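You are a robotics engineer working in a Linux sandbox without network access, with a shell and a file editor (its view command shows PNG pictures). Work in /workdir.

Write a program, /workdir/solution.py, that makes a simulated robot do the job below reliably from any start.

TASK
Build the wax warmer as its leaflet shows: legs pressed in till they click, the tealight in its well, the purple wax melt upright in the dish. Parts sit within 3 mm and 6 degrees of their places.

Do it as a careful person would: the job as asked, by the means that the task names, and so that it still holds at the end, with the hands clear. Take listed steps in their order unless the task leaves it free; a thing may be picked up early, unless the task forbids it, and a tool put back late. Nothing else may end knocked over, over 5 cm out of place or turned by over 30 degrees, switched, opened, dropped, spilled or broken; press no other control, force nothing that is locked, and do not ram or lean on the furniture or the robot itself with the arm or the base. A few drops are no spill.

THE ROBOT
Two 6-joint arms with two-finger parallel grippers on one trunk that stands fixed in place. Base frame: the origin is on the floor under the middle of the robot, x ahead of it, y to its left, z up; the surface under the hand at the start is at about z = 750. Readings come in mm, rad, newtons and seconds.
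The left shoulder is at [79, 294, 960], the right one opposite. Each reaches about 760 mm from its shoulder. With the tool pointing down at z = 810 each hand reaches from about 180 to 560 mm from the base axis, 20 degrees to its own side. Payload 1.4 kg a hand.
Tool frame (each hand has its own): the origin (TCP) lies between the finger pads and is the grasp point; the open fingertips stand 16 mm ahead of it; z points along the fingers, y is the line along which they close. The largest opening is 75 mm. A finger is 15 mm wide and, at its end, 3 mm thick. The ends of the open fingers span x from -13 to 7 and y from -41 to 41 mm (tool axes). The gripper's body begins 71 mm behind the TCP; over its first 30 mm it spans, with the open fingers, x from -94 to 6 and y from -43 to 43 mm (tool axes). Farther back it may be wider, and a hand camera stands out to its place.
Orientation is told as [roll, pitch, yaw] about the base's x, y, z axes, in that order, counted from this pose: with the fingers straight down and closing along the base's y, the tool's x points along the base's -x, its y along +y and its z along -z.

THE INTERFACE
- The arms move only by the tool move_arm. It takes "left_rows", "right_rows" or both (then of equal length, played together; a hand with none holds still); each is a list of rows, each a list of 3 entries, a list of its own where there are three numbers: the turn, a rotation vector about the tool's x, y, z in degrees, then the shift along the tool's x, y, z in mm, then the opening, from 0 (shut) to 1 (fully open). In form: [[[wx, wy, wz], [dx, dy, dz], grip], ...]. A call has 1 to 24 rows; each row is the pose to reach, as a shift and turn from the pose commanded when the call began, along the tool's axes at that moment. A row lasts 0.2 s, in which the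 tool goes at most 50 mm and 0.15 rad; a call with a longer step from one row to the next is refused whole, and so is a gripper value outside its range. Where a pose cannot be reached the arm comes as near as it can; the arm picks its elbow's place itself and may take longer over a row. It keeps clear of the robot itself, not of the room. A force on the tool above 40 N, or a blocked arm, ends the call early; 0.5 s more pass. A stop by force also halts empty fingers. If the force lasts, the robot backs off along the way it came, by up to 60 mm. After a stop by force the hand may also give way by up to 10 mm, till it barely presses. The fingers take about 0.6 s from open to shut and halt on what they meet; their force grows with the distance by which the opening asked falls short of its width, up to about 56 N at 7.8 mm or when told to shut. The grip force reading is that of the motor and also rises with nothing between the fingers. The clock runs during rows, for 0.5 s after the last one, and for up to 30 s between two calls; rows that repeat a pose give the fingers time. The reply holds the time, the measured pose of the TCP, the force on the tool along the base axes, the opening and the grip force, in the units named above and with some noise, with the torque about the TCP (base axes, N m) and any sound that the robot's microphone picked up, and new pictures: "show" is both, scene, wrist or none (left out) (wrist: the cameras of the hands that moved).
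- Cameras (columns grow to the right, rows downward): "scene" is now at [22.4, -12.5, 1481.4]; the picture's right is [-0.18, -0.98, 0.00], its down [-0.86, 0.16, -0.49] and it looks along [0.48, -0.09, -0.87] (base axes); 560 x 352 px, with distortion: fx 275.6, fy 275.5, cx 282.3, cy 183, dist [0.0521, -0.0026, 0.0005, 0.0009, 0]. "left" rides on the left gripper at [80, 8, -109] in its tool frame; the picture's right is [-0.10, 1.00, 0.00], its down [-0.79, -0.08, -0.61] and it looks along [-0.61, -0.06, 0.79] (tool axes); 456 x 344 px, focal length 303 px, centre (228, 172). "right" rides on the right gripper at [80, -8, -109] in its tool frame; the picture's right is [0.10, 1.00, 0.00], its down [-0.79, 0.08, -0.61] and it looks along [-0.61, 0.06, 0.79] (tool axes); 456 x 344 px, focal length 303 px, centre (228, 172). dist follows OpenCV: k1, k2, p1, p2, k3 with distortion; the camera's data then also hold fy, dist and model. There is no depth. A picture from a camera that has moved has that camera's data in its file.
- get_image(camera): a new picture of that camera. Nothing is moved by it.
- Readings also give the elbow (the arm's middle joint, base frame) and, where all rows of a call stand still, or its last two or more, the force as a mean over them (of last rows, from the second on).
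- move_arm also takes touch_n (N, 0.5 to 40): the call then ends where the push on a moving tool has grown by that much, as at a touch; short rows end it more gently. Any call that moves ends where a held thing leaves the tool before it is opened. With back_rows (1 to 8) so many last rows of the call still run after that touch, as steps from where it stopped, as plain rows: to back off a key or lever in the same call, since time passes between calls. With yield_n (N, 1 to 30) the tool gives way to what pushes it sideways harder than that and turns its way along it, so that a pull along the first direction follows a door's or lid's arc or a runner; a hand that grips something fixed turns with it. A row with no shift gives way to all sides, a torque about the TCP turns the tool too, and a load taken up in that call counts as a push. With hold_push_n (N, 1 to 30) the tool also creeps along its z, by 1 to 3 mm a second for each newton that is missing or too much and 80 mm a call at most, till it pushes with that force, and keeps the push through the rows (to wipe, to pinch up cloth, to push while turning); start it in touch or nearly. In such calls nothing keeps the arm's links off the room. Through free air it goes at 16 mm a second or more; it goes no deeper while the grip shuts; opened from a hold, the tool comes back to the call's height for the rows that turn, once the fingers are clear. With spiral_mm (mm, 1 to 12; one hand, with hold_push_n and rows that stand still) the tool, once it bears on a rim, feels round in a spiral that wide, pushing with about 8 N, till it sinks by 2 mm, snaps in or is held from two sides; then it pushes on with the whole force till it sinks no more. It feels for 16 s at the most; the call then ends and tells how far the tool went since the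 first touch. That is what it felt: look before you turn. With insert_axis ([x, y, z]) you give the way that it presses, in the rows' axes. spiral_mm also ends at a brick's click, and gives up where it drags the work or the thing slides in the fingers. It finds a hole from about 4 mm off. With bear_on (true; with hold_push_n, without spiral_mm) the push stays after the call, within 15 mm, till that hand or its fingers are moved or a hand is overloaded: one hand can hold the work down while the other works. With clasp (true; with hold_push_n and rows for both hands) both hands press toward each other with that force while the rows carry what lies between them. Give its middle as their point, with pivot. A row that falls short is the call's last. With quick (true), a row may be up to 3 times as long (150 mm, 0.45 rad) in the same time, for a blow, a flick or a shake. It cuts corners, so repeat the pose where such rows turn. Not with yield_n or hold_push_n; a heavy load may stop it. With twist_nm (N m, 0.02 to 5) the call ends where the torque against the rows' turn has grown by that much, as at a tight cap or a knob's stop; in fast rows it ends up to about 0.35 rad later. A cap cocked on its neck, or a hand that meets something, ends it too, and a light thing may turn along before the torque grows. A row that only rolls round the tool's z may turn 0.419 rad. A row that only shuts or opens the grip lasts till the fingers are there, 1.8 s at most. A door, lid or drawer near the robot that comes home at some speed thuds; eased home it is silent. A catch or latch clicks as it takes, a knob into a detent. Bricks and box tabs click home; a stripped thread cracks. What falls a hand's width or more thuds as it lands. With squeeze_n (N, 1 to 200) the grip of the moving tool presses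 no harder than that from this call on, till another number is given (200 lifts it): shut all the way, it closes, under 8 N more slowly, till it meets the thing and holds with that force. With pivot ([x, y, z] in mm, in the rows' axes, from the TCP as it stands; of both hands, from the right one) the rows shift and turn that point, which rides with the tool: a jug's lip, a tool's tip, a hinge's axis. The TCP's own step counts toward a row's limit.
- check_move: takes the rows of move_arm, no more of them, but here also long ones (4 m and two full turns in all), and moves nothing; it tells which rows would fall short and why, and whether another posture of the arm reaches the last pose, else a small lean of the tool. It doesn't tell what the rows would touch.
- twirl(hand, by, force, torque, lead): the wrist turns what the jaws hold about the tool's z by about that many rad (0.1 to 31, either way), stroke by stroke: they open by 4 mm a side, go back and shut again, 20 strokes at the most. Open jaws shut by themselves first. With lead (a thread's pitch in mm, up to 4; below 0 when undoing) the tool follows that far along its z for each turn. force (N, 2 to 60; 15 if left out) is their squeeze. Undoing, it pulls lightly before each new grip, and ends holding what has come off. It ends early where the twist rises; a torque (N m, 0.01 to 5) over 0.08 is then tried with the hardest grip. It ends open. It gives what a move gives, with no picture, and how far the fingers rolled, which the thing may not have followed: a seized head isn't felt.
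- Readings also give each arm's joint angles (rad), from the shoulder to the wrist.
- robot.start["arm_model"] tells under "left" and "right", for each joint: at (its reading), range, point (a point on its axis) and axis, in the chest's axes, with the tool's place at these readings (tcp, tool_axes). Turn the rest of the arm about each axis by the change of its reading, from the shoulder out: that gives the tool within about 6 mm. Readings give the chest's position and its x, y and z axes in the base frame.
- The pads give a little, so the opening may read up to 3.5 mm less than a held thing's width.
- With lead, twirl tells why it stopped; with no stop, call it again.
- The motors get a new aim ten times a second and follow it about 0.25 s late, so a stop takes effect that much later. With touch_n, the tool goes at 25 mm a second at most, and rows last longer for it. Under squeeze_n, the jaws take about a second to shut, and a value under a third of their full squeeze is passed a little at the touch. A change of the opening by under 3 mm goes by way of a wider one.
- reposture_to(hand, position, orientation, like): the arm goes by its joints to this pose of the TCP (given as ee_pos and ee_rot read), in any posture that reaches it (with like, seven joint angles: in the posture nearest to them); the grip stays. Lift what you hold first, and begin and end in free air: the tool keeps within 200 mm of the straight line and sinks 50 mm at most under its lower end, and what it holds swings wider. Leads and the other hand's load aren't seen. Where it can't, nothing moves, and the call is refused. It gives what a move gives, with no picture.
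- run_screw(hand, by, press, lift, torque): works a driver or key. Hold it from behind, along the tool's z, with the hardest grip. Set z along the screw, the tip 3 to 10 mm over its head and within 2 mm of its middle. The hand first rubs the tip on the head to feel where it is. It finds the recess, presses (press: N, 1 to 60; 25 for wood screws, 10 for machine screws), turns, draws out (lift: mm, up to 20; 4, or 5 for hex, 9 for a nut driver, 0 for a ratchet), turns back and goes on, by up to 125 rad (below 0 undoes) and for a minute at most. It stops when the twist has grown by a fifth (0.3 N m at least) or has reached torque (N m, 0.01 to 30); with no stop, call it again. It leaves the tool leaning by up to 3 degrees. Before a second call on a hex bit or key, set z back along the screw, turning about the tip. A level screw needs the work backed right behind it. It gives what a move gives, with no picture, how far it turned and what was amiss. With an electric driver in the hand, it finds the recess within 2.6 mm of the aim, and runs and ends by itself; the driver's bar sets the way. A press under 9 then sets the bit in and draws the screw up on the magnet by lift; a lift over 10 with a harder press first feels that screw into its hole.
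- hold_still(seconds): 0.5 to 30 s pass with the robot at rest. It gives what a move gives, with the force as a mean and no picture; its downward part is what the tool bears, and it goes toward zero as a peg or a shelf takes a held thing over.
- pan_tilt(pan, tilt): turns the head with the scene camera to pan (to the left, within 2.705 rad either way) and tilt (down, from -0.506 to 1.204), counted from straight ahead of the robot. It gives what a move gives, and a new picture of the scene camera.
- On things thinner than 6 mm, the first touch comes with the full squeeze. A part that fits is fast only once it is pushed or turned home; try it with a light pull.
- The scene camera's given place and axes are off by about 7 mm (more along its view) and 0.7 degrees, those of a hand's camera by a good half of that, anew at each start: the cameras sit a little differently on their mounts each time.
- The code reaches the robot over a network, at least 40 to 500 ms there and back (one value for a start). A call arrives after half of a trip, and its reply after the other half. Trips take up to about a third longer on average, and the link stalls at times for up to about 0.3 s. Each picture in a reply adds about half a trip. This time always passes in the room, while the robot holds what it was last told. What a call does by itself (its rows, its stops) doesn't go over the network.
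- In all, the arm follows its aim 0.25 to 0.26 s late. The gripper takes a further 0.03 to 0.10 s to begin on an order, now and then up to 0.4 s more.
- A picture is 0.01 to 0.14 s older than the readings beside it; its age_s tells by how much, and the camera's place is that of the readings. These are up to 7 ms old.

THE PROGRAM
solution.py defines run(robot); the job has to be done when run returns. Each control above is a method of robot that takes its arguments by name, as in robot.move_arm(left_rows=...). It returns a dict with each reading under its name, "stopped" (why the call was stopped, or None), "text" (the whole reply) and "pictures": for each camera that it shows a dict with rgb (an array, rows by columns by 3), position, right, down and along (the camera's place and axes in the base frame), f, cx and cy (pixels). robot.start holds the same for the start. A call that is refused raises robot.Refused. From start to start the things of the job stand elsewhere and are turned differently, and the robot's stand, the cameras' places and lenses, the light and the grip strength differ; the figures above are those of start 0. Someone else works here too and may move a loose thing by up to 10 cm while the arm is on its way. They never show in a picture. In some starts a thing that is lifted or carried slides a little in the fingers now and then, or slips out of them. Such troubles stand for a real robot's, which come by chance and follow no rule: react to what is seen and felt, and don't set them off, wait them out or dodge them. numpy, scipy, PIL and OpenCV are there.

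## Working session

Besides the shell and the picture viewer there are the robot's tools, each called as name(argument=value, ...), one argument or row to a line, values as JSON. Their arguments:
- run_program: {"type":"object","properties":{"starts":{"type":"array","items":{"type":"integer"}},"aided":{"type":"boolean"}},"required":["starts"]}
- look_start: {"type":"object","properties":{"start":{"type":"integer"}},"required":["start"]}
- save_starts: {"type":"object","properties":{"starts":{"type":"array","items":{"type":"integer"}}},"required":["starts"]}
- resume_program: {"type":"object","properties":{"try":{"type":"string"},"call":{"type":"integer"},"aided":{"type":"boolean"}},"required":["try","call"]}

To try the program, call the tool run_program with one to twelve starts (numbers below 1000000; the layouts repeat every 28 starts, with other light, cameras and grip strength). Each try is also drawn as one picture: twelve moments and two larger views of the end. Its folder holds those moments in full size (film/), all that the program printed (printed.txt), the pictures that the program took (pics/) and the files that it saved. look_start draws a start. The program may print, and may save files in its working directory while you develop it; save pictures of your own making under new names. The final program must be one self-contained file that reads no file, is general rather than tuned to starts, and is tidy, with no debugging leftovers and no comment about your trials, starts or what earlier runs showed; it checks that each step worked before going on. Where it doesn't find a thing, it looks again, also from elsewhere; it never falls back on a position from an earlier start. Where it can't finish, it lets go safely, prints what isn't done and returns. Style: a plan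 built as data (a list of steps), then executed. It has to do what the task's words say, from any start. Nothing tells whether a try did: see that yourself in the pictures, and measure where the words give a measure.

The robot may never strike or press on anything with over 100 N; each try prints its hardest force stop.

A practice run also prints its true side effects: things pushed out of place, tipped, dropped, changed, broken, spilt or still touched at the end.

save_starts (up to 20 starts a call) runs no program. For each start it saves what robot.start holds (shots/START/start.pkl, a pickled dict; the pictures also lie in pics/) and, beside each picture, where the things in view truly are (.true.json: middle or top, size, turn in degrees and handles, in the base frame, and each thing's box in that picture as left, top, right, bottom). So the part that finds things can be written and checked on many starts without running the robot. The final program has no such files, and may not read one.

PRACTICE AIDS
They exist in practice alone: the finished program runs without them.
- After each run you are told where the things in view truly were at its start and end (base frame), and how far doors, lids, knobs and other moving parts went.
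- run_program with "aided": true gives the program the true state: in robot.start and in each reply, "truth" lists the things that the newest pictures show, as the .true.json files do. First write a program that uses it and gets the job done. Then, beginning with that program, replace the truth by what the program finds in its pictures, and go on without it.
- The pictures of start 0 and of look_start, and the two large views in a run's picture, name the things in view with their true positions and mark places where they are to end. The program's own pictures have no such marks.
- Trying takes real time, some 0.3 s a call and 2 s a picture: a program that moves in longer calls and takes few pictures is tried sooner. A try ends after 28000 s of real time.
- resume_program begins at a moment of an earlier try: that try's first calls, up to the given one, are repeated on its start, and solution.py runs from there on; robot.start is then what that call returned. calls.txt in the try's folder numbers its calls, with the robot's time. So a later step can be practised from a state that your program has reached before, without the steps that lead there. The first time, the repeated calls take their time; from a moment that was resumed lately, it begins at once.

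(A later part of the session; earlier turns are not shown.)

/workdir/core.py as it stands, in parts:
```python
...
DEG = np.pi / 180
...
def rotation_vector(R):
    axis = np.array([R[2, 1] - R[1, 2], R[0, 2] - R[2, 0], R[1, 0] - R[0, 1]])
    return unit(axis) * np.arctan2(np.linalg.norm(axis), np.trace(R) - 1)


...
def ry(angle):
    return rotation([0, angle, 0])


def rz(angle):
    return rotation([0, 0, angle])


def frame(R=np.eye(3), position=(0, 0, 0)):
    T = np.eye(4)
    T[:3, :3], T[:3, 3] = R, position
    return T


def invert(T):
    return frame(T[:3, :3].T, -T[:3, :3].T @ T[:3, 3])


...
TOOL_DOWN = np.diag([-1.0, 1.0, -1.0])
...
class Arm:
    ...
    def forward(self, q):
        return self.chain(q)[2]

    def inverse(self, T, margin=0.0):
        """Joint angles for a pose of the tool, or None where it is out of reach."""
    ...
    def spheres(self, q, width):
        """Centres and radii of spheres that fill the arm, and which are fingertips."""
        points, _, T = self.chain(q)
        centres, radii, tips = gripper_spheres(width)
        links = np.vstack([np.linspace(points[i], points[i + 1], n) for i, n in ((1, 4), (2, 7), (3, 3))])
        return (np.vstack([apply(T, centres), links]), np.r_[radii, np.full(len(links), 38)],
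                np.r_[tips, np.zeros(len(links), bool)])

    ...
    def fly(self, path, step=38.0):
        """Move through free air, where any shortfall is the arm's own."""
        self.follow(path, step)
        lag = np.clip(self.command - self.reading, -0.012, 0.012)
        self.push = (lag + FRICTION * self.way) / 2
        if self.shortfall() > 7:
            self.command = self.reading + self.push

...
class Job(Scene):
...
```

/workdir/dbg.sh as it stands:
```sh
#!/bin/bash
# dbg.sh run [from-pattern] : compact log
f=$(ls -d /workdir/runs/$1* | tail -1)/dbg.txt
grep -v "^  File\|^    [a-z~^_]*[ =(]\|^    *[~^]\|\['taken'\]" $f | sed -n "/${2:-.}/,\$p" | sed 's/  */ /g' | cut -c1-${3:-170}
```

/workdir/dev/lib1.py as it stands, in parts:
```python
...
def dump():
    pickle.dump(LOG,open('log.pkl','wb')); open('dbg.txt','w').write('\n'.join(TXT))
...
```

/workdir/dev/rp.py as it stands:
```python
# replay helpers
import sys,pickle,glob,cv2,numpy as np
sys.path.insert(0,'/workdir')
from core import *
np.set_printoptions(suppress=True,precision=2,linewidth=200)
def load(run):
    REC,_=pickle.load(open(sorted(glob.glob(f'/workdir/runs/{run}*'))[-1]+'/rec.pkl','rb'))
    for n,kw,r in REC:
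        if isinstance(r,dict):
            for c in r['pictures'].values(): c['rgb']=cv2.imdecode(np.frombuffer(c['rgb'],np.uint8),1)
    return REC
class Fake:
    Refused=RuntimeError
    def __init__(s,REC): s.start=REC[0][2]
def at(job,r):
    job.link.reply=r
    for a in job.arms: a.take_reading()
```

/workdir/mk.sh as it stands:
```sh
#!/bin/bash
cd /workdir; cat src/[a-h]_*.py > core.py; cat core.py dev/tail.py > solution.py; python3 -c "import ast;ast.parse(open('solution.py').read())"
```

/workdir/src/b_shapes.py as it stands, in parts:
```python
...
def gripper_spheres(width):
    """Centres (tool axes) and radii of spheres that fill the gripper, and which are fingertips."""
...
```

run_program(
  starts=[3,6,7,8,9,10,11,12],
  aided=true,
)

```text
start 3: the program ran to its end; ended at 1567 s after 883 calls; force stops 0; side effects: none; picture: runs/022_start3/film.png
truly, at the start (base frame, mm): warmer base middle [489.0, -113.0, 761.0], turned 71.0 degrees; beeswax tealight middle [363.0, -160.0, 758.0], turned -133.0 degrees; dish ring middle [434.0, 39.0, 768.0], turned -91.0 degrees; warmer dish middle [456.0, -360.0, 763.0], turned -45.0 degrees; wax melt middle [392.0, -284.0, 762.0], turned -105.0 degrees; warmer leg middle [665.0, 17.0, 810.0], turned 70.0 degrees; warmer leg middle [648.0, -30.0, 810.0], turned 70.0 degrees; warmer leg middle [631.0, -77.0, 810.0], turned 70.0 degrees; wick pin middle [329.0, 471.0, 807.0], turned 90.0 degrees; pin block middle [330.0, 470.0, 767.0], turned -90.0 degrees; clamp ring middle [200.0, 485.0, 767.0], turned 90.0 degrees; ball mould leaflet middle [539.0, 610.0, 883.0], turned -90.0 degrees; ring rest middle [434.0, 39.0, 757.0], turned -111.0 degrees; wax warmer leaflet middle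 [644.0, -410.0, 883.0], turned -90.0 degrees; leg block middle [648.0, -30.0, 761.0], turned -110.0 degrees
truly, at the end (base frame, mm): warmer base middle [489.0, -113.0, 761.0], turned 71.0 degrees; beeswax tealight middle [489.0, -114.0, 775.0], turned -142.0 degrees; dish ring middle [490.0, -114.0, 851.0], turned -49.0 degrees; warmer dish middle [489.0, -114.0, 854.0], turned -23.0 degrees; wax melt middle [490.0, -112.0, 858.0], turned -85.0 degrees; warmer leg middle [451.0, -100.0, 810.0], turned 51.0 degrees; warmer leg middle [520.0, -86.0, 810.0], turned 61.0 degrees; wick pin middle [329.0, 471.0, 807.0], turned 90.0 degrees; clamp ring middle [200.0, 485.0, 767.0], turned 90.0 degrees; upper mould half middle [170.0, 600.0, 774.0], turned 90.0 degrees; pin block middle [330.0, 470.0, 767.0], turned -90.0 degrees; lower mould half middle [190.0, 720.0, 770.0], turned 90.0 degrees; mould seal middle [290.0, 760.0, 770.0], turned 90.0 degrees; seal rest middle [290.0, 760.0, 761.0], turned 90.0 degrees; ball mould leaflet middle [539.0, 610.0, 883.0], turned -90.0 degrees
the right arm was stopped in row 8 (right hand): the held thing left the tool; the commanded pose is now the measured one; trying again
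the right arm was stopped in row 16 (right hand): the held thing left the tool; the commanded pose is now the measured one; trying again
the dish does not go into its place; trying again
the dish does not go into its place; trying again
the dish does not go into its place; trying again

start 6: the program ran to its end; ended at 272 s after 97 calls; force stops 0; side effects: none; picture: runs/022_start6/film.png
truly, at the start (base frame, mm): warmer base middle [432.0, -12.0, 761.0], turned 175.0 degrees; beeswax tealight middle [220.0, -301.0, 758.0], turned 103.0 degrees; dish ring middle [228.0, 161.0, 768.0], turned -59.0 degrees; warmer dish middle [224.0, -166.0, 763.0], turned -11.0 degrees; wax melt middle [365.0, 88.0, 762.0], turned 103.0 degrees; warmer leg middle [391.0, 255.0, 810.0], turned 88.0 degrees; warmer leg middle [390.0, 205.0, 810.0], turned 88.0 degrees; warmer leg middle [388.0, 155.0, 810.0], turned 88.0 degrees; leg block middle [390.0, 205.0, 761.0], turned -92.0 degrees; ring rest middle [228.0, 161.0, 757.0], turned -79.0 degrees; wax warmer leaflet middle [441.0, -306.0, 883.0], turned -88.0 degrees; wick pin middle [129.0, 571.0, 807.0], turned 90.0 degrees
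truly, at the end (base frame, mm): warmer base middle [432.0, -12.0, 761.0], turned 175.0 degrees; beeswax tealight middle [220.0, -301.0, 758.0], turned 103.0 degrees; dish ring middle [228.0, 161.0, 768.0], turned -59.0 degrees; warmer dish middle [224.0, -166.0, 763.0], turned -11.0 degrees; wax melt middle [365.0, 88.0, 762.0], turned 103.0 degrees; warmer leg middle [391.0, 255.0, 810.0], turned 88.0 degrees; warmer leg middle [390.0, 205.0, 810.0], turned 88.0 degrees; warmer leg middle [388.0, 155.0, 810.0], turned 88.0 degrees; pin block middle [130.0, 570.0, 767.0], turned -90.0 degrees; ball mould leaflet middle [338.0, 710.0, 883.0], turned -90.0 degrees; clamp ring middle [0.0, 585.0, 767.0], turned 90.0 degrees; mould tube middle [218.0, -777.0, 809.0], turned 90.0 degrees; mould tube middle [162.0, -777.0, 809.0], turned 90.0 degrees; wax warmer leaflet middle [441.0, -306.0, 883.0], turned -88.0 degrees; mould tube middle [218.0, -833.0, 809.0], turned 90.0 degrees; mould tube middle [162.0, -833.0, 809.0], turned 90.0 degrees
the right arm was out of reach; trying again
the right arm was out of reach; trying again
the right arm was out of reach; trying again
the right arm was out of reach; trying again
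the right arm was out of reach; trying again
the right arm was out of reach; trying again
giving up: the right arm was out of reach
not done: tealight in its well; first leg pressed in; second leg pressed in; third leg pressed in; ring on the legs; dish in the ring; melt in the dish

start 7: the program ran to its end; ended at 1139 s after 516 calls; force stops 0; side effects: none; picture: runs/022_start7/film.png
truly, at the start (base frame, mm): warmer base middle [526.0, -19.0, 761.0], turned -93.0 degrees; beeswax tealight middle [312.0, -48.0, 758.0], turned 132.0 degrees; dish ring middle [353.0, 177.0, 768.0], turned -47.0 degrees; warmer dish middle [298.0, -333.0, 763.0], turned 100.0 degrees; wax melt middle [406.0, -74.0, 762.0], turned 52.0 degrees; warmer leg middle [510.0, 201.0, 810.0], turned 107.0 degrees; warmer leg middle [525.0, 153.0, 810.0], turned 107.0 degrees; warmer leg middle [539.0, 105.0, 810.0], turned 107.0 degrees; ring rest middle [353.0, 177.0, 757.0], turned -67.0 degrees; wax warmer leaflet middle [539.0, -331.0, 883.0], turned -87.0 degrees; leg block middle [525.0, 153.0, 761.0], turned -73.0 degrees; wick pin middle [229.0, 521.0, 807.0], turned 90.0 degrees; pin block middle [230.0, 520.0, 767.0], turned -90.0 degrees
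truly, at the end (base frame, mm): warmer base middle [526.0, -18.0, 761.0], turned -93.0 degrees; beeswax tealight middle [526.0, -17.0, 775.0], turned 157.0 degrees; dish ring middle [526.0, -20.0, 851.0], turned -92.0 degrees; warmer dish middle [298.0, -333.0, 763.0], turned 100.0 degrees; wax melt middle [406.0, -74.0, 762.0], turned 52.0 degrees; warmer leg middle [504.0, -53.0, 810.0], turned 77.0 degrees; warmer leg middle [567.0, -21.0, 810.0], turned 156.0 degrees; warmer leg middle [507.0, 18.0, 810.0], turned 96.0 degrees; wick pin middle [229.0, 521.0, 807.0], turned 90.0 degrees; pin block middle [230.0, 520.0, 767.0], turned -90.0 degrees; ball mould leaflet middle [438.0, 660.0, 883.0], turned -90.0 degrees; mould tube middle [262.0, -827.0, 809.0], turned 90.0 degrees; mould tube middle [318.0, -827.0, 809.0], turned 90.0 degrees; wax warmer leaflet middle [539.0, -331.0, 883.0], turned -87.0 degrees; mould tube middle [262.0, -883.0, 809.0], turned 90.0 degrees
the base is not where it was; trying again
the leg is not where it was; trying again
the right arm was stopped in row 5 (right hand): the arm was blocked; the commanded pose is now the measured one; trying again
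the right arm was stopped in row 7 (right hand): the arm was blocked; the commanded pose is now the measured one; trying again
the right arm was out of reach; trying again
the right arm was out of reach; trying again
the right arm was out of reach; trying again
the right arm was out of reach; trying again
the right arm was out of reach; trying again
the right arm was out of reach; trying again
giving up: the right arm was out of reach
not done: dish in the ring; melt in the dish

start 8: the program ran to its end; ended at 1380 s after 588 calls; force stops 0; side effects: none; picture: runs/022_start8/film.png
truly, at the start (base frame, mm): warmer base middle [467.0, -116.0, 761.0], turned -14.0 degrees; beeswax tealight middle [317.0, -83.0, 758.0], turned -161.0 degrees; dish ring middle [371.0, 72.0, 768.0], turned -50.0 degrees; warmer dish middle [359.0, -317.0, 763.0], turned 43.0 degrees; wax melt middle [579.0, 13.0, 762.0], turned 113.0 degrees; warmer leg middle [505.0, 165.0, 810.0], turned 92.0 degrees; warmer leg middle [507.0, 115.0, 810.0], turned 92.0 degrees; warmer leg middle [508.0, 65.0, 810.0], turned 92.0 degrees; ring rest middle [371.0, 72.0, 757.0], turned -70.0 degrees; leg block middle [507.0, 115.0, 761.0], turned -88.0 degrees; wax warmer leaflet middle [544.0, -410.0, 883.0], turned -90.0 degrees; pin block middle [230.0, 470.0, 767.0], turned -90.0 degrees
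truly, at the end (base frame, mm): warmer base middle [466.0, -115.0, 761.0], turned -14.0 degrees; beeswax tealight middle [466.0, -116.0, 775.0], turned -174.0 degrees; dish ring middle [467.0, -116.0, 851.0], turned -133.0 degrees; warmer dish middle [467.0, -116.0, 854.0], turned 72.0 degrees; wax melt middle [466.0, -115.0, 858.0], turned 101.0 degrees; warmer leg middle [427.0, -127.0, 810.0], turned 56.0 degrees; warmer leg middle [476.0, -75.0, 810.0], turned 126.0 degrees; wick pin middle [229.0, 471.0, 807.0], turned 90.0 degrees; pin block middle [230.0, 470.0, 767.0], turned -90.0 degrees; ball mould leaflet middle [438.0, 610.0, 883.0], turned -90.0 degrees; wax warmer leaflet middle [544.0, -410.0, 883.0], turned -90.0 degrees; mould tube middle [262.0, -877.0, 809.0], turned 90.0 degrees; mould tube middle [318.0, -877.0, 809.0], turned 90.0 degrees
the melt is not where it was; trying again
the melt is not where it was; trying again
the melt is not where it was; trying again
the melt is not where it was; trying again
the melt is not where it was; trying again
the melt is not where it was; trying again

start 9: the program ran to its end; ended at 1344 s after 700 calls; force stops 0; side effects: none; picture: runs/022_start9/film.png
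truly, at the start (base frame, mm): warmer base middle [468.0, -224.0, 761.0], turned 87.0 degrees; beeswax tealight middle [329.0, -125.0, 758.0], turned -131.0 degrees; dish ring middle [478.0, -54.0, 768.0], turned -105.0 degrees; warmer dish middle [364.0, -437.0, 763.0], turned -65.0 degrees; wax melt middle [437.0, -321.0, 762.0], turned 167.0 degrees; warmer leg middle [599.0, -86.0, 810.0], turned 85.0 degrees; warmer leg middle [594.0, -136.0, 810.0], turned 85.0 degrees; warmer leg middle [590.0, -186.0, 810.0], turned 85.0 degrees; ring rest middle [478.0, -54.0, 757.0], turned -125.0 degrees; wick pin middle [279.0, 371.0, 807.0], turned 90.0 degrees; pin block middle [280.0, 370.0, 767.0], turned -90.0 degrees; leg block middle [594.0, -136.0, 761.0], turned -95.0 degrees; wax warmer leaflet middle [592.0, -507.0, 883.0], turned -89.0 degrees
truly, at the end (base frame, mm): warmer base middle [468.0, -224.0, 761.0], turned 87.0 degrees; beeswax tealight middle [469.0, -224.0, 775.0], turned -139.0 degrees; dish ring middle [468.0, -224.0, 851.0], turned -153.0 degrees; warmer dish middle [468.0, -224.0, 854.0], turned -39.0 degrees; wax melt middle [467.0, -224.0, 858.0], turned 114.0 degrees; warmer leg middle [487.0, -260.0, 810.0], turned 96.0 degrees; warmer leg middle [491.0, -189.0, 810.0], turned 118.0 degrees; warmer leg middle [427.0, -221.0, 810.0], turned 78.0 degrees; wick pin middle [279.0, 371.0, 807.0], turned 90.0 degrees; lower mould half middle [140.0, 620.0, 770.0], turned 90.0 degrees; mould seal middle [240.0, 660.0, 770.0], turned 90.0 degrees; seal rest middle [240.0, 660.0, 761.0], turned 90.0 degrees; pin block middle [280.0, 370.0, 767.0], turned -90.0 degrees; ball mould leaflet middle [489.0, 510.0, 883.0], turned -90.0 degrees
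the tealight is not where it was; trying again
the dish does not go into its place; trying again
the dish does not go into its place; trying again

start 10: the program ran to its end; ended at 368 s after 105 calls; force stops 0; side effects: none; picture: runs/022_start10/film.png
truly, at the start (base frame, mm): warmer base middle [449.0, -93.0, 761.0], turned -67.0 degrees; beeswax tealight middle [329.0, -162.0, 758.0], turned -167.0 degrees; dish ring middle [331.0, 67.0, 768.0], turned -98.0 degrees; warmer dish middle [303.0, -416.0, 763.0], turned 125.0 degrees; wax melt middle [336.0, -296.0, 762.0], turned -115.0 degrees; warmer leg middle [581.0, 65.0, 810.0], turned 92.0 degrees; warmer leg middle [583.0, 15.0, 810.0], turned 92.0 degrees; warmer leg middle [585.0, -35.0, 810.0], turned 92.0 degrees; wick pin middle [229.0, 471.0, 807.0], turned 90.0 degrees; pin block middle [230.0, 470.0, 767.0], turned -90.0 degrees; ball mould leaflet middle [439.0, 610.0, 883.0], turned -90.0 degrees; wax warmer leaflet middle [473.0, -400.0, 883.0], turned -90.0 degrees; ring rest middle [331.0, 67.0, 757.0], turned -118.0 degrees; leg block middle [583.0, 15.0, 761.0], turned -88.0 degrees
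truly, at the end (base frame, mm): warmer base middle [449.0, -93.0, 761.0], turned -67.0 degrees; beeswax tealight middle [449.0, -93.0, 775.0], turned -154.0 degrees; dish ring middle [331.0, 67.0, 768.0], turned -98.0 degrees; warmer dish middle [303.0, -416.0, 763.0], turned 125.0 degrees; wax melt middle [336.0, -296.0, 762.0], turned -115.0 degrees; warmer leg middle [581.0, 65.0, 810.0], turned 92.0 degrees; warmer leg middle [583.0, 15.0, 810.0], turned 92.0 degrees; warmer leg middle [585.0, -35.0, 810.0], turned 92.0 degrees; wick pin middle [229.0, 471.0, 807.0], turned 90.0 degrees; pin block middle [230.0, 470.0, 767.0], turned -90.0 degrees; ball mould leaflet middle [439.0, 610.0, 883.0], turned -90.0 degrees; wax warmer leaflet middle [473.0, -400.0, 883.0], turned -90.0 degrees; mould tube middle [262.0, -877.0, 809.0], turned 90.0 degrees; mould tube middle [318.0, -877.0, 809.0], turned 90.0 degrees
no hand can bring the leg to its place; trying again
no hand can bring the leg to its place; trying again
no hand can bring the leg to its place; trying again
no hand can bring the leg to its place; trying again
no hand can bring the leg to its place; trying again
no hand can bring the leg to its place; trying again
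giving up: no hand can bring the leg to its place
not done: first leg pressed in; second leg pressed in; third leg pressed in; ring on the legs; dish in the ring; melt in the dish

start 11: the program ran to its end; ended at 848 s after 258 calls; force stops 0; side effects: none; picture: runs/022_start11/film.png
truly, at the start (base frame, mm): warmer base middle [537.0, -201.0, 761.0], turned 104.0 degrees; beeswax tealight middle [384.0, -180.0, 758.0], turned -19.0 degrees; dish ring middle [464.0, 23.0, 768.0], turned -50.0 degrees; warmer dish middle [382.0, -494.0, 763.0], turned -63.0 degrees; wax melt middle [361.0, -55.0, 762.0], turned 87.0 degrees; warmer leg middle [645.0, 10.0, 810.0], turned 92.0 degrees; warmer leg middle [647.0, -40.0, 810.0], turned 92.0 degrees; warmer leg middle [649.0, -90.0, 810.0], turned 92.0 degrees; ring rest middle [464.0, 23.0, 757.0], turned -70.0 degrees; wick pin middle [279.0, 371.0, 807.0], turned 90.0 degrees; pin block middle [280.0, 370.0, 767.0], turned -90.0 degrees; wax warmer leaflet middle [570.0, -500.0, 883.0], turned -87.0 degrees; leg block middle [647.0, -40.0, 761.0], turned -88.0 degrees
truly, at the end (base frame, mm): warmer base middle [537.0, -201.0, 761.0], turned 104.0 degrees; beeswax tealight middle [537.0, -202.0, 775.0], turned -26.0 degrees; dish ring middle [464.0, 23.0, 768.0], turned -50.0 degrees; warmer dish middle [382.0, -494.0, 763.0], turned -63.0 degrees; wax melt middle [361.0, -55.0, 762.0], turned 87.0 degrees; warmer leg middle [566.0, -231.0, 810.0], turned 73.0 degrees; warmer leg middle [646.0, -41.0, 810.0], turned 93.0 degrees; warmer leg middle [648.0, -91.0, 810.0], turned 93.0 degrees; wick pin middle [279.0, 371.0, 807.0], turned 90.0 degrees; pin block middle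 [280.0, 370.0, 767.0], turned -90.0 degrees; ball mould leaflet middle [489.0, 510.0, 883.0], turned -90.0 degrees; wax warmer leaflet middle [570.0, -500.0, 883.0], turned -87.0 degrees
the leg is not where it was; trying again
the leg is not where it was; trying again
the leg is not where it was; trying again
the leg is not where it was; trying again
the leg is not where it was; trying again
no hand can bring the leg to its place; trying again
no hand can bring the leg to its place; trying again
no hand can bring the leg to its place; trying again
no hand can bring the leg to its place; trying again
no hand can bring the leg to its place; trying again
no hand can bring the leg to its place; trying again
giving up: no hand can bring the leg to its place
not done: second leg pressed in; third leg pressed in; ring on the legs; dish in the ring; melt in the dish

start 12: the program ran to its end; ended at 746 s after 293 calls; force stops 0; side effects: none; picture: runs/022_start12/film.png
truly, at the start (base frame, mm): warmer base middle [528.0, -138.0, 761.0], turned 2.0 degrees; beeswax tealight middle [471.0, -378.0, 758.0], turned 144.0 degrees; dish ring middle [511.0, 92.0, 768.0], turned -97.0 degrees; warmer dish middle [464.0, -286.0, 763.0], turned 39.0 degrees; wax melt middle [393.0, -409.0, 762.0], turned -122.0 degrees; warmer leg middle [689.0, 28.0, 810.0], turned 71.0 degrees; warmer leg middle [673.0, -19.0, 810.0], turned 71.0 degrees; warmer leg middle [656.0, -66.0, 810.0], turned 71.0 degrees; wick pin middle [329.0, 421.0, 807.0], turned 90.0 degrees; pin block middle [330.0, 420.0, 767.0], turned -90.0 degrees; clamp ring middle [200.0, 435.0, 767.0], turned 90.0 degrees; ball mould leaflet middle [539.0, 560.0, 883.0], turned -90.0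 degrees; seal rest middle [290.0, 710.0, 761.0], turned 90.0 degrees; wax warmer leaflet middle [637.0, -431.0, 883.0], turned -89.0 degrees; ring rest middle [511.0, 92.0, 757.0], turned -117.0 degrees
truly, at the end (base frame, mm): warmer base middle [528.0, -138.0, 761.0], turned 2.0 degrees; beeswax tealight middle [527.0, -139.0, 775.0], turned 178.0 degrees; dish ring middle [511.0, 92.0, 768.0], turned -97.0 degrees; warmer dish middle [464.0, -286.0, 763.0], turned 39.0 degrees; wax melt middle [393.0, -409.0, 762.0], turned -122.0 degrees; warmer leg middle [689.0, 28.0, 810.0], turned 70.0 degrees; warmer leg middle [672.0, -19.0, 810.0], turned 70.0 degrees; warmer leg middle [564.0, -157.0, 810.0], turned 53.0 degrees; wick pin middle [329.0, 421.0, 807.0], turned 90.0 degrees; upper mould half middle [170.0, 550.0, 774.0], turned 90.0 degrees; clamp ring middle [200.0, 435.0, 767.0], turned 90.0 degrees; lower mould half middle [190.0, 670.0, 770.0], turned 90.0 degrees; pin block middle [330.0, 420.0, 767.0], turned -90.0 degrees; mould seal middle [290.0, 710.0, 770.0], turned 90.0 degrees; seal rest middle [290.0, 710.0, 761.0], turned 90.0 degrees; ball mould leaflet middle [539.0, 560.0, 883.0], turned -90.0 degrees
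the leg is not where it was; trying again
the leg is not where it was; trying again
the leg is not where it was; trying again
the leg is not where it was; trying again
the leg is not where it was; trying again
the leg is not where it was; trying again
giving up: the leg is not where it was
not done: second leg pressed in; third leg pressed in; ring on the legs; dish in the ring; melt in the dish
```

```bash
cd /workdir && ./dbg.sh 022_start6 "GRASP" 420 | head -24; ./dbg.sh 022_start7 "GRASP dish" 420 | head -24
```

```text
GRASP tealight in its well right pitch 20 h 24 head -80 q [ 0.1 -0.1 2.8 0.4 1.9 1.5] to [431.8 -17.5 767.1] cpu 27
pick cpu 27
 #36 r n2 p [ 197.7 -526.5 1057.3] F [0 0 0] w 66.0 
 #37 r n12 p [ 225.9 -295.2 859.6] F [0 1 0] w 66.0 
 pic #39 r teali(50 100 d4.6)
 #40 r n4 p [ 221.3 -297.6 822. ] F [0 0 0] w 66.0 ["right hand out of reach, approached as far as the arm can: row 3 (row 3: the arm would meet the robot's body; short by 6.0 mm and 0.0 rad)"]
MISHAP the right arm was out of reach
back_off cpu 27
 #41 r n4 p [ 222.6 -299.1 859.9] F [0 0 0] w 66.0 
survey cpu 27
 #42 r n18 p [ 329.1 -275.2 1054.4] F [ 0 0 -1] w 66.0 
 #43 r n14 p [ 199.2 -529.8 1060.9] F [ 0 -1 1] w 66.0 
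 pic #44 s base(84 100 d0.1) leg b(16 81 d0.0) ring(98 85 d0.1) dish(43 100 d0.0) teali(18 100 d0.2) melt(16 100 d0.0)
GRASP tealight in its well right pitch 20 h 24 head -80 q [ 0.1 -0.1 2.8 0.4 1.9 1.5] to [430.7 -19.1 767.1] cpu 35
pick cpu 35
 #45 r n2 p [ 198.9 -529.9 1060.9] F [0 0 0] w 66.0 
 #46 r n12 p [ 223.3 -301. 856.8] F [ 1 0 -1] w 66.0 lag [28 -6 5 10 7 27]
 pic #48 r teali(49 100 d1.7)
 #49 r n4 p [ 219.6 -300.7 822.7] F [ 1 -1 0] w 66.0 ["right hand out of reach, approached as far as the arm can: row 3 (row 3: the arm would meet the robot's body; short by 8.0 mm and 0.0 rad)"]
MISHAP the right arm was out of reach
back_off cpu 36
 #50 r n4 p [ 221.4 -300.5 862.4] F [-1 0 0] w 66.0 
survey cpu 36
 #51 r n18 p [ 329.5 -275.1 1056.6] F [-1 1 0] w 66.0 
GRASP dish in the ring right pitch 20 h 32 head -10 q [-0.2 -0. 2.8 0.1 1.6 -0. ] to [504.8 -30.5 840.9] cpu 220
pick cpu 220
 #407 r n2 p [ 217.1 -547.2 1075.7] F [0 0 0] w 74.8 
 #408 r n12 p [ 304.2 -337.9 884.8] F [ 0 -1 1] w 74.8 lag [ -4 -4 2 12 -30 -15]
 pic #410 r dish(85 78 d2.8)
 #411 r n4 p [ 301.6 -338.1 831.3] F [2 1 1] w 74.8 
 pic #413 r dish(178 77 d3.1)
 #414 r n2 p [ 298. -341.8 817.8] F [0 0 1] w 74.8 
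 #415 r n5 p [ 299.3 -339.5 817.8] F [0 0 1] w 74.8 lag [ -3 -5 -2 26 -21 5]
 pic #417 r dish(181 76 d0.7)
 #418 r n5 p [ 299.7 -341.3 811.5] F [0 0 0] w 74.8 ["right hand out of reach, approached as far as the arm can: row 3 (row 3: the arm would meet the robot's body; short by 6.0 mm and 0.0 rad)"]
MISHAP the right arm was out of reach
back_off cpu 222
 #419 r n7 p [ 296.1 -340.4 887.6] F [0 0 0] w 74.8 
survey cpu 222
 #420 r n7 p [ 351.6 -351.6 1072.1] F [-2 -1 -1] w 74.8 
 #421 r n10 p [ 219.6 -550.5 1072.5] F [ 1 -1 1] w 74.8 
 pic #422 s base(24 100 d0.0) leg b(13 85 d0.0) dish(36 90 d2.8) melt(16 100 d0.0)
GRASP dish in the ring right pitch 20 h 32 head -10 q [-0.2 -0.1 2.8 0.1 1.6 -0. ] to [503.9 -31.2 840.9] cpu 228
pick cpu 228
 #423 r n2 p [ 219.1 -550.8 1073. ] F [0 0 1] w 74.8 
 #424 r n12 p [ 300.7 -341.2 886.4] F [0 0 1] w 74.8 lag [ -5 -3 6 7 -26 -13]
 pic #426 r dish(87 91 d1.6)
 #427 r n4 p [ 300.7 -338.6 830.7] F [0 0 0] w 74.8 
```

View /workdir/runs/022_start6/film.png

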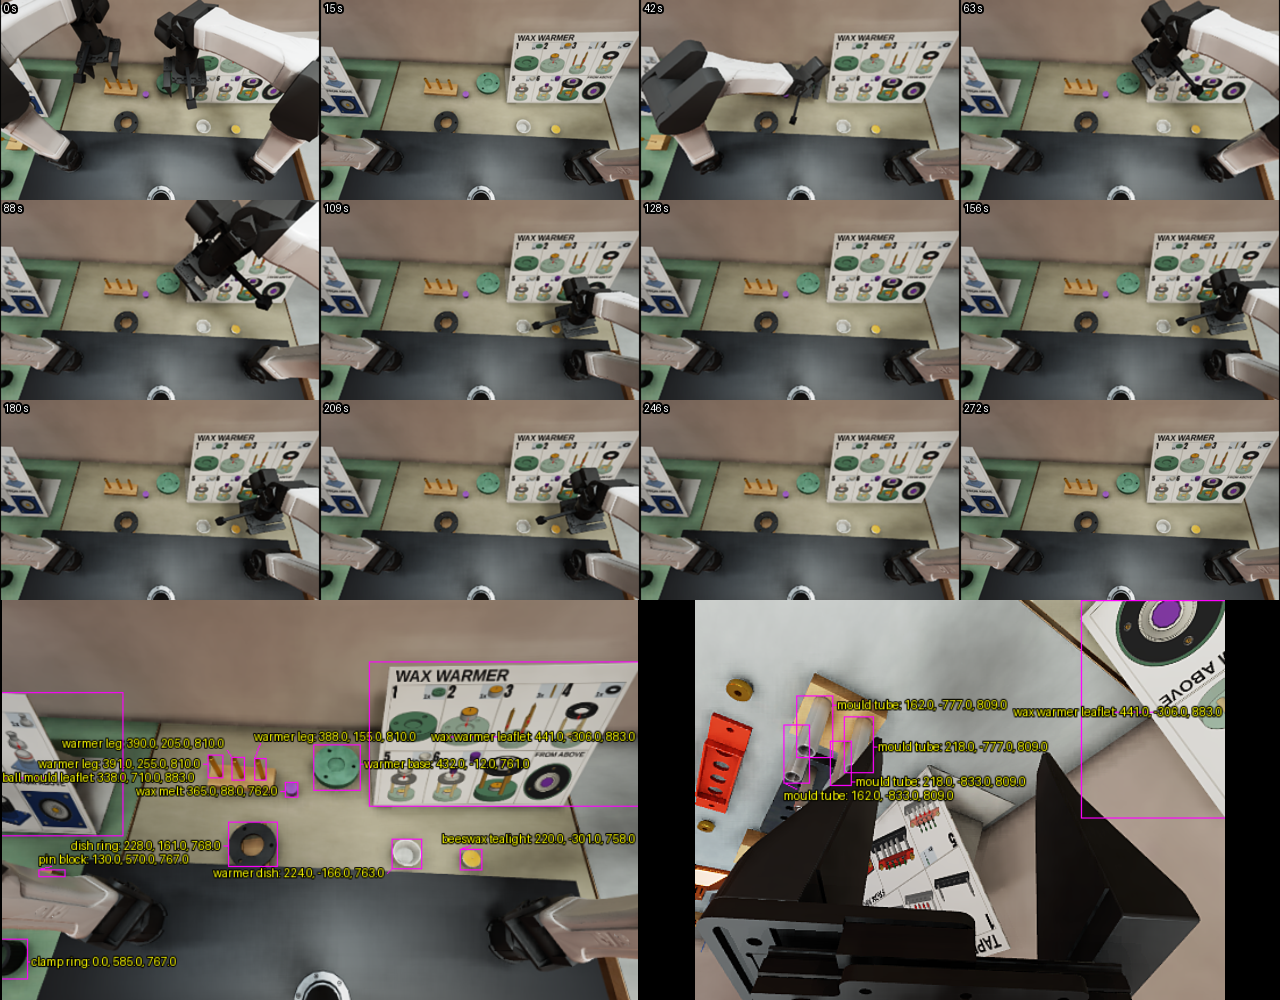

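```bash
cd /workdir && cat core.py > solution.py && cat >> solution.py <<'E'

def run(robot):
    import pickle
    job = Job(robot); out = []
    arm = job.arms[1]
    left = job.arms[0]; left.fly([left.park])
    origin = invert(arm.forward(arm.command))
    for y, z, p, h in product((-480, -400, -300, -200, -100, 0), (770, 815, 860, 905), (10, 25, 45), (-80, -40, 0, 40, 80)):
        R = rz(h*DEG) @ ry(-p*DEG) @ TOOL_DOWN
        Ts = [frame(R, (x, y, z)) for x in np.arange(400, 120, -12)]
        Ts = [T for T in Ts if arm.inverse(T, 0.02) is not None]
        if len(Ts) < 2: continue
        steps = [origin @ T for T in Ts]
        rows = [[(rotation_vector(T[:3, :3]) / DEG).tolist(), T[:3, 3].tolist(), 0.8] for T in steps]
        try: t = robot.check_move(right_rows=rows)['text']
        except robot.Refused as e: t = 'REF ' + str(e)
        out.append(((y, z, p, h), Ts, t))
    pickle.dump(out, open('probe.pkl', 'wb'))
E
```

```text
(no output)
```

run_program(
  starts=[6],
  aided=true,
)

```text
start 6: the program ran to its end; ended at 100 s after 329 calls; force stops 0; side effects: none; picture: runs/023_start6/film.png
truly, at the start (base frame, mm): warmer base middle [432.0, -12.0, 761.0], turned 175.0 degrees; beeswax tealight middle [220.0, -301.0, 758.0], turned 103.0 degrees; dish ring middle [228.0, 161.0, 768.0], turned -59.0 degrees; warmer dish middle [224.0, -166.0, 763.0], turned -11.0 degrees; wax melt middle [365.0, 88.0, 762.0], turned 103.0 degrees; warmer leg middle [391.0, 255.0, 810.0], turned 88.0 degrees; warmer leg middle [390.0, 205.0, 810.0], turned 88.0 degrees; warmer leg middle [388.0, 155.0, 810.0], turned 88.0 degrees; leg block middle [390.0, 205.0, 761.0], turned -92.0 degrees; ring rest middle [228.0, 161.0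, 757.0], turned -79.0 degrees; wax warmer leaflet middle [441.0, -306.0, 883.0], turned -88.0 degrees; wick pin middle [129.0, 571.0, 807.0], turned 90.0 degrees
truly, at the end (base frame, mm): warmer base middle [432.0, -12.0, 761.0], turned 175.0 degrees; beeswax tealight middle [220.0, -301.0, 758.0], turned 103.0 degrees; dish ring middle [228.0, 161.0, 768.0], turned -59.0 degrees; warmer dish middle [224.0, -166.0, 763.0], turned -11.0 degrees; wax melt middle [365.0, 88.0, 762.0], turned 103.0 degrees; warmer leg middle [391.0, 255.0, 810.0], turned 88.0 degrees; warmer leg middle [390.0, 205.0, 810.0], turned 88.0 degrees; warmer leg middle [388.0, 155.0, 810.0], turned 88.0 degrees; pin block middle [130.0, 570.0, 767.0], turned -90.0 degrees; ring rest middle [228.0, 161.0, 757.0], turned -79.0 degrees; ball mould leaflet middle [338.0, 710.0, 883.0], turned -90.0 degrees; wax warmer leaflet middle [441.0, -306.0, 883.0], turned -88.0 degrees; clamp ring middle [0.0, 585.0, 767.0], turned 90.0 degrees; leg block middle [390.0, 205.0, 761.0], turned -92.0 degrees
```

```bash
cd /workdir && python3 - <<'E'
import pickle,re,collections
out=pickle.load(open('runs/023_start6/probe.pkl','rb'))
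print(len(out))
for k,Ts,t in out[100:104]: print(k,len(Ts),Ts[0][0,3],t[:500]);print()
c=collections.Counter(m for k,Ts,t in out for m in set(re.findall(r'row \d+: ([a-z\' ]+)',t)))
print(c)
E
```

```text
328
(-400, 905, 10, 0) 19 400.0 every row is in reach

(-400, 905, 10, 40) 19 400.0 every row is in reach

(-400, 905, 10, 80) 19 400.0 every row is in reach

(-400, 905, 25, -80) 15 400.0 every row is in reach

Counter({"the arm would meet the robot's body": 185})
```

```bash
cd /workdir && cat > /tmp/p.py <<'E'
import pickle,re,collections,sys
sys.path.insert(0,'/workdir/dev')
from rp import *
out=pickle.load(open('runs/023_start6/probe.pkl','rb'))
REC=load('022_start6'); job=Job(Fake(REC)); arm=job.arms[1]
n=0
for k,Ts,t in out:
    if 'meet' in t and n<2: print(k,t[:400]); n+=1
tab={}
for k,Ts,t in out:
    m=re.findall(r'row (\d+): the arm would meet the robot.s body; short by ([\d.]+) mm',t)
    if m:
        i=int(m[0][0])-1; x=Ts[i][0,3]; tab[k]=f'{x:.0f}+{float(m[0][1]):.0f}'
    else: tab[k]=f'<{Ts[-1][0,3]:.0f}'
for y in (-400,-300,-100):
  for p in (10,25,45):
    print('y',y,'p',p,' | '.join(' '.join(f'{tab.get((y,z,p,h),"-"):>6}' for h in (-80,-40,0,40,80)) for z in (770,815,860,905)))
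E
python3 /tmp/p.py
```

```text
(-480, 770, 10, -80) right hand would fall short: row 20, 21, 22, 23, 24 (row 20: the arm would meet the robot's body; short by 13.0 mm and 0.0 rad; no clear posture reaches the last pose from here; it does with the tool turned by [0.157, 0.209, -0.035] rad about the base axes)
(-480, 770, 10, -40) right hand would fall short: row 15, 19, 20, 21, 22, 23, 24 (row 15: the arm would meet the robot's body; short by 13.0 mm and 0.0 rad; no clear posture reaches the last pose from here; it does with the tool turned by [0.262, 0.017, 0.035] rad about the base axes)
y -400 p 10 220+10 232+13 256+13 208+10 220+10 |  220+4 196+13  172+7  208+4  220+4 | 196+13 208+12   <172 184+12 196+13 |   <184  196+4   <184   <184   <184
y -400 p 25 220+12  280+8  304+6 220+10   <256 |  220+9  220+6 196+10  220+5   <256 |   <220   <244   <232 184+12   <256 |   <232   <256   <244   <196   <256
y -400 p 45  232+4  292+7  316+8 232+11      - | 220+14  292+9 316+10 232+11      - |   <232   <304   <292 184+12      - |   <244   <316   <316   <184      -
y -300 p 10 220+10 232+11 244+13 232+12 220+10 |  220+4  208+5 220+14  208+5  220+4 |   <208   <208  244+6   <208   <208 |   <220   <220 220+13   <220   <220
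y -300 p 25 220+12  280+8  304+5  268+9 220+12 |  220+9   <232  244+6   <232  220+9 |   <208   <256   <268   <256   <208 |   <220   <268   <280   <268   <220
y -300 p 45  232+4  292+6  316+6  280+8   <232 |   <232  292+8  316+7  280+8   <232 |   <232   <280   <328   <280   <232 |   <232   <304   <352   <304   <232
y -100 p 10   <316 220+10 220+10 220+10 220+10 |   <316 196+15  172+7 196+15  220+4 |   <316 184+13 160+12 184+13 196+12 |   <316   <124   <124   <124   <124
y -100 p 25      -  280+8  304+5  268+8 220+12 |      - 208+14  184+8 208+14  220+9 |      - 184+12 160+10 184+12 196+12 |      -   <148   <124   <124   <148
y -100 p 45      -  292+6  316+6  280+8 220+15 |      -  292+8  316+8  280+8 220+15 |      -   <232 160+10   <232   <208 |      -   <232   <124   <268   <232
```

```bash
cd /workdir && cat > /tmp/p.py <<'E'
import pickle,re,collections,sys
sys.path.insert(0,'/workdir/dev')
from rp import *
from scipy.optimize import minimize
out=pickle.load(open('runs/023_start6/probe.pkl','rb'))
REC=load('022_start6'); job=Job(Fake(REC)); arm=job.arms[1]
free=[];hit=[]
for k,Ts,t in out:
    m=re.findall(r'fall short: row ([\d, ]+) \(',t)
    bad=[int(v)-1 for v in m[0].split(',')] if m else []
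    first=min(bad) if bad else len(Ts)
    for i,T in enumerate(Ts):
        if i<first and i>=first-2: free.append((k,T))
        if i==first: hit.append((k,T))
def S(L):
    return [arm.spheres(arm.inverse(T,0.0),60) for k,T in L]
SF,SH=S(free),S(hit)
n=len(gripper_spheres(60)[0])
def dist(SS,X0,Z0):
    C=np.array([s[0] for s in SS]); r=SS[0][1]
    a=C[...,0]-X0;b=C[...,2]-Z0
    d=np.where((a>0)&(b>0),np.hypot(a,b),np.maximum(a,b))-r
    return d[:,:n].min(1), d[:,:n].argmin(1)
best=[]
for X0 in range(100,200,5):
  for Z0 in range(800,940,5):
    f,h=dist(SF,X0,Z0)[0],dist(SH,X0,Z0)[0]
    for th in range(-20,40,2): best.append(((f<th).sum()+3*(h>th).sum(),X0,Z0,th))
best.sort(); print(len(free),len(hit),best[:8])
_,X0,Z0,th=best[0]
h,ah=dist(SH,X0,Z0); f,af=dist(SF,X0,Z0)
for (k,T),d,a,s in zip(hit,h,ah,SH):
    if d>th+3: print('hit',k,T[0,3],round(d,1),a,s[0][n-1],arm.inverse(T))
print(np.percentile(f,[0,1,5,20,50]),np.percentile(h,[5,50,80,90,95]))
E
python3 /tmp/p.py
```

```text
656 185 [(np.int64(214), 180, 860, -10), (np.int64(218), 175, 855, -4), (np.int64(219), 190, 870, -20), (np.int64(223), 185, 865, -14), (np.int64(231), 170, 840, 6), (np.int64(235), 185, 870, -18), (np.int64(236), 175, 860, -10), (np.int64(236), 185, 870, -20)]
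hit (-400, 770, 45, -80) 232.0 -6.5 65 [ 206.95 -257.94  789.8 ] [-0.09  0.08  2.9  -0.11  2.32  1.2 ]
hit (-400, 860, 10, -40) 208.0 1.8 11 [ 126.18 -331.35  958.96] [-0.6  -0.25  2.52  0.7   1.59  0.09]
hit (-400, 905, 10, -40) 196.0 28.4 5 [ 114.18 -331.35 1003.96] [-0.64 -0.37  2.41  0.93  1.58  0.06]
hit (-300, 770, 45, -80) 232.0 -6.5 65 [ 206.95 -157.94  789.8 ] [0.5  0.26 2.66 0.53 2.31 2.01]
hit (-300, 815, 10, 0) 220.0 24.5 46 [ 113.19 -300.    913.96] [ 0.   -0.21  2.7   0.47  1.57 -0.  ]
hit (-300, 815, 25, 0) 244.0 -5.1 74 [ 115.22 -300.    882.94] [ 0.   -0.38  2.85  0.24  1.57 -0.  ]
hit (-300, 860, 10, 0) 244.0 56.0 26 [ 137.19 -300.    958.96] [ 0.   -0.23  2.5   0.69  1.57 -0.  ]
hit (-300, 905, 10, 0) 220.0 46.2 2 [ 113.19 -300.   1003.96] [ 0.   -0.41  2.43  0.94  1.57 -0.  ]
hit (-200, 815, 25, 0) 220.0 -5.1 74 [  91.22 -200.    882.94] [ 0.66 -0.3   2.79  0.3   1.83  0.61]
hit (-200, 860, 10, 40) 208.0 1.8 8 [ 126.18 -268.65  958.96] [ 0.6  -0.25  2.52  0.7   1.55 -0.09]
hit (-200, 905, 10, 40) 196.0 28.4 2 [ 114.18 -268.65 1003.96] [ 0.64 -0.37  2.41  0.93  1.56 -0.06]
hit (0, 905, 25, 0) 124.0 28.3 2 [ -4.78  -0.   972.94] [1.46 0.14 1.97 0.98 2.   1.45]
hit (0, 905, 45, 0) 136.0 29.6 2 [ -8.25  -0.   924.8 ] [1.61 0.18 2.   0.99 2.36 1.62]
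[-98.2  -61.64 -26.5  -14.5   -1.23] [-47.96 -18.04 -13.44 -10.1   -5.06]
```

```bash
cd /workdir && cat >> /tmp/p.py <<'E'
print('-----')
cen,rad,_=gripper_spheres(60)
grp=np.zeros(n,int); grp[n-23:n-5]=1; grp[n-5]=2; grp[n-4:n-1]=3; grp[n-1]=4
sel=lambda L,SS:[(k,s[0][:n]) for (k,T),s in zip(L,SS) if k[0] in(-200,-100,0) and np.hypot(s[0][n-1,0]-60,s[0][n-1,1]+300)>110]
F,H=sel(free,SF),sel(hit,SH)
CF,CH=np.array([c for k,c in F]),np.array([c for k,c in H])
def D(C,p):
    a=C[...,0]-p[0];b=C[...,2]-p[1]
    d=np.where((a>0)&(b>0),np.hypot(a,b),np.maximum(a,b))-rad-np.r_[0,p[2:6]][grp]
    return d.min(1),grp[d.argmin(1)]
def cost(p): return np.minimum(np.maximum(-D(CF,p)[0],0),12).sum()+np.minimum(np.maximum(D(CH,p)[0],0),12).sum()
from scipy.optimize import differential_evolution
r=differential_evolution(cost,[(140,200),(800,890),(-20,20),(-20,20),(-20,20),(-30,20)],seed=1,maxiter=60,popsize=12); print(r.x,r.fun,len(F),len(H))
p=r.x
for name,L,SS,sg in (('free',free,SF,-1),('hit',hit,SH,1)):
    d,g=D(np.array([s[0][:n] for s in SS]),p)
    bad=[(k,int(T[0,3]),int(x),int(gg)) for (k,T),x,gg in zip(L,d,g) if sg*x>4]
    print(name,len(bad),collections.Counter(b[0][0] for b in bad)); print([b for b in bad if b[0][0]!=-480][:40])
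E
python3 /tmp/p.py | sed -n '/-----/,$p'
```

```text
-----
[168.32 855.81  -5.76   9.14  -4.39 -14.86] 32.28309442308713 288 94
free 52 Counter({-480: 46, -400: 6})
[((-400, 770, 25, 40), 244, -31, 4), ((-400, 770, 25, 40), 232, -31, 4), ((-400, 770, 45, 40), 256, -35, 4), ((-400, 770, 45, 40), 244, -47, 4), ((-400, 815, 45, 40), 256, -34, 4), ((-400, 815, 45, 40), 244, -34, 4)]
hit 13 Counter({-300: 5, -400: 3, -200: 3, 0: 2})
[((-400, 770, 45, -80), 232, 5, 0), ((-400, 860, 10, -40), 208, 13, 0), ((-400, 905, 10, -40), 196, 33, 0), ((-300, 770, 45, -80), 232, 5, 0), ((-300, 815, 10, 0), 220, 36, 0), ((-300, 815, 25, 0), 244, 13, 4), ((-300, 860, 10, 0), 244, 68, 0), ((-300, 905, 10, 0), 220, 57, 0), ((-200, 815, 25, 0), 220, 13, 4), ((-200, 860, 10, 40), 208, 13, 0), ((-200, 905, 10, 40), 196, 33, 0), ((0, 905, 25, 0), 124, 32, 0), ((0, 905, 45, 0), 136, 33, 0)]
```

```bash
cd /workdir && ./mk.sh; ./dbg.sh 022_start12 "GRASP second" 200 | head -44; ./dbg.sh 022_start8 "GRASP melt" 200 | head -34
```

```text
GRASP second leg pressed in right pitch 55 h 74 head 21 q [0.5 1.1 1. 0.1 1.6 0.1] to [525.8 -89.3 760.8] cpu 62
pick cpu 62
 #155 r n2 p [ 186.9 -524.3 1056.4] F [0 0 0] w 40.1 
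 #156 r n24 p [ 675.2 -159.3 1078.5] F [-1 0 0] w 40.1 
 #157 r n13 p [670.3 -22. 917.4] F [2 0 1] w 40.1 
 pic #159 r 
MISHAP the leg is not where it was
back_off cpu 64
survey cpu 64
 #160 r n16 p [ 294. -187.4 1054. ] F [-1 0 -1] w 40.1 
 #161 r n18 p [ 187. -527.2 1056.9] F [0 0 1] w 40.1 
 pic #162 s base(52 100 d0.1) leg b(11 82 d0.1) ring(86 87 d0.1) dish(35 100 d0.0) melt(17 100 d0.1)
find cpu 64
 pic #163 s [wood 0.92]
identify at [672.2 -8.1 761.2] -19
 #164 r n2 p [ 187. -527. 1056.1] F [ 0 0 -1] w 74.8 
 #165 r n24 p [561.6 -79.7 979.1] F [-2 -2 -1] w 74.8 
 #166 r n5 p [556.1 -80.6 881.6] F [-1 0 0] w 74.8 
 #167 l n2 p [ 203.4 531.6 1056.2] F [0 1 0] w 75.1 
 #168 l n24 p [ 563.1 101.8 1073.1] F [ 1 -1 1] w 75.1 
 #169 l n7 p [561.5 101.6 930.5] F [ 2 -1 1] w 75.1 
 pic #171 r leg b(29 69 d1.7) ring(77 92 d1.5) leg(15 80 d1.2) leg(41 100 d0.1) leg(45 100 d0.6)
 pic #172 l base(100 96 d5.8) leg b(28 89 d0.4) dish(26 100 d0.3) teali(30 100 d0.1) leg(23 78 d0.1) leg(41 100 d0.3) leg(41 100 d0.5)
 WEIGH leg merit 10.6 middle [671.8 -8.1 810. ] tilt 0 dir -26 on leg block cpu 71
 #173 l n11 p [ 313.9 205.6 1054.6] F [ 1 -1 1] w 75.1 
 #174 l n17 p [ 203.1 532.4 1058.3] F [0 1 0] w 75.1 
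 #175 r n13 p [ 296.8 -193.9 1056.6] F [2 0 1] w 74.8 
 #176 r n18 p [ 184.9 -526.4 1053.2] F [ 0 0 -1] w 74.8 
GRASP second leg pressed in right pitch 55 h 74 head 21 q [0.5 1.1 1. 0.1 1.6 0.1] to [525.8 -89.2 760.8] cpu 79
pick cpu 79
 #177 r n2 p [ 184.8 -526.6 1053.3] F [0 0 0] w 39.8 
 #178 r n24 p [ 673.5 -160.5 1082.6] F [-2 0 -1] w 39.8 
 #179 r n13 p [667.5 -20. 919.9] F [-1 -1 2] w 39.8 
 pic #181 r 
MISHAP the leg is not where it was
back_off cpu 80
survey cpu 80
 #182 r n16 p [ 294. -186.3 1054.8] F [1 0 1] w 39.8 
 #183 r n19 p [ 185.7 -529.2 1054.4] F [ 1 -1 1] w 39.8 
 pic #184 s base(52 100 d0.1) leg b(11 73 d0.0) ring(86 85 d0.1) dish(35 100 d0.0) melt(17 100 d0.1)
find cpu 81
 pic #185 s [wood 0.92]
identify at [672.1 -8. 761.2] -19
 #186 r n2 p [ 185.9 -529.3 1054.4] F [0 0 0] w 75.2 
GRASP melt in the dish left pitch 35 h 32 head -30 q [ 0.5 1. 1.2 0.3 1.6 -0. ] to [ 463. -107.9 846.1] cpu 207
pick cpu 207
 #395 l n2 p [ 199.2 532.3 1060. ] F [0 1 0] w 55.9 
 #396 l n24 p [458.2 68.6 987. ] F [0 0 1] w 55.9 
 #397 l n8 p [571.3 2. 875.8] F [0 0 0] w 55.9 
 pic #399 l melt!(9 0 d0.0)
MISHAP the melt is not where it was
back_off cpu 211
 #400 l n7 p [571.3 2.4 947.9] F [-1 1 -1] w 55.9 
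survey cpu 211
 #401 l n13 p [ 296. 163.8 1059.2] F [1 0 0] w 55.9 
 #402 l n19 p [ 199.2 531.9 1059.8] F [0 0 0] w 55.9 
 pic #403 s base(24 96 d0.0) leg b(16 100 d0.1)
find cpu 212
 pic #404 s [purple 0.99]
identify at [577. 22. 765.] 0
 #405 l n2 p [ 199. 532.1 1059.7] F [0 0 0] w 74.9 
 #406 l n24 p [ 553.8 315.1 1020.7] F [-1 0 -1] w 74.9 
 #407 l n14 p [522.2 33.6 840.7] F [-2 1 0] w 74.9 
 #408 r n2 p [ 187.8 -531.2 1055.5] F [ 0 0 -1] w 72.4 
 #409 r n24 p [ 432.2 -116.2 952.5] F [-1 1 0] w 72.4 
 #410 r n2 p [ 454.3 -103.8 925.6] F [1 1 2] w 72.4 
 pic #412 l base(29 100 d2.7) leg b(21 100 d2.0) melt(45 100 d1.2)
 pic #413 r leg b(30 90 d1.1) ring(92 89 d1.2) dish(176 100 d0.1) melt(12 100 d1.0)
 WEIGH melt merit 5.4 middle [572.6 22.4 761.8] tilt 0 dir 69 on None cpu 220
 #414 l n13 p [ 296.6 164.1 1060.2] F [0 0 1] w 74.9 
 #415 l n19 p [ 202. 531.8 1059.9] F [ 0 -1 0] w 74.9 
 #416 r n9 p [ 297.8 -189.3 1057.5] F [1 0 0] w 72.4 
 #417 r n18 p [ 185.9 -532.7 1059.3] F [ 1 -1 1] w 72.4 
GRASP melt in the dish left pitch 35 h 32 head -30 q [ 0.5 1. 1.2 0.3 1.6 -0. ] to [ 463. -108. 846.1] cpu 225
pick cpu 225
 #418 l n2 p [ 201.9 531.7 1059.8] F [0 0 0] w 55.7 
 #419 l n24 p [458.6 70.2 987.2] F [-2 1 0] w 55.7 
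 #420 l n8 p [572.2 4.4 876. ] F [-4 2 0] w 55.7 
```

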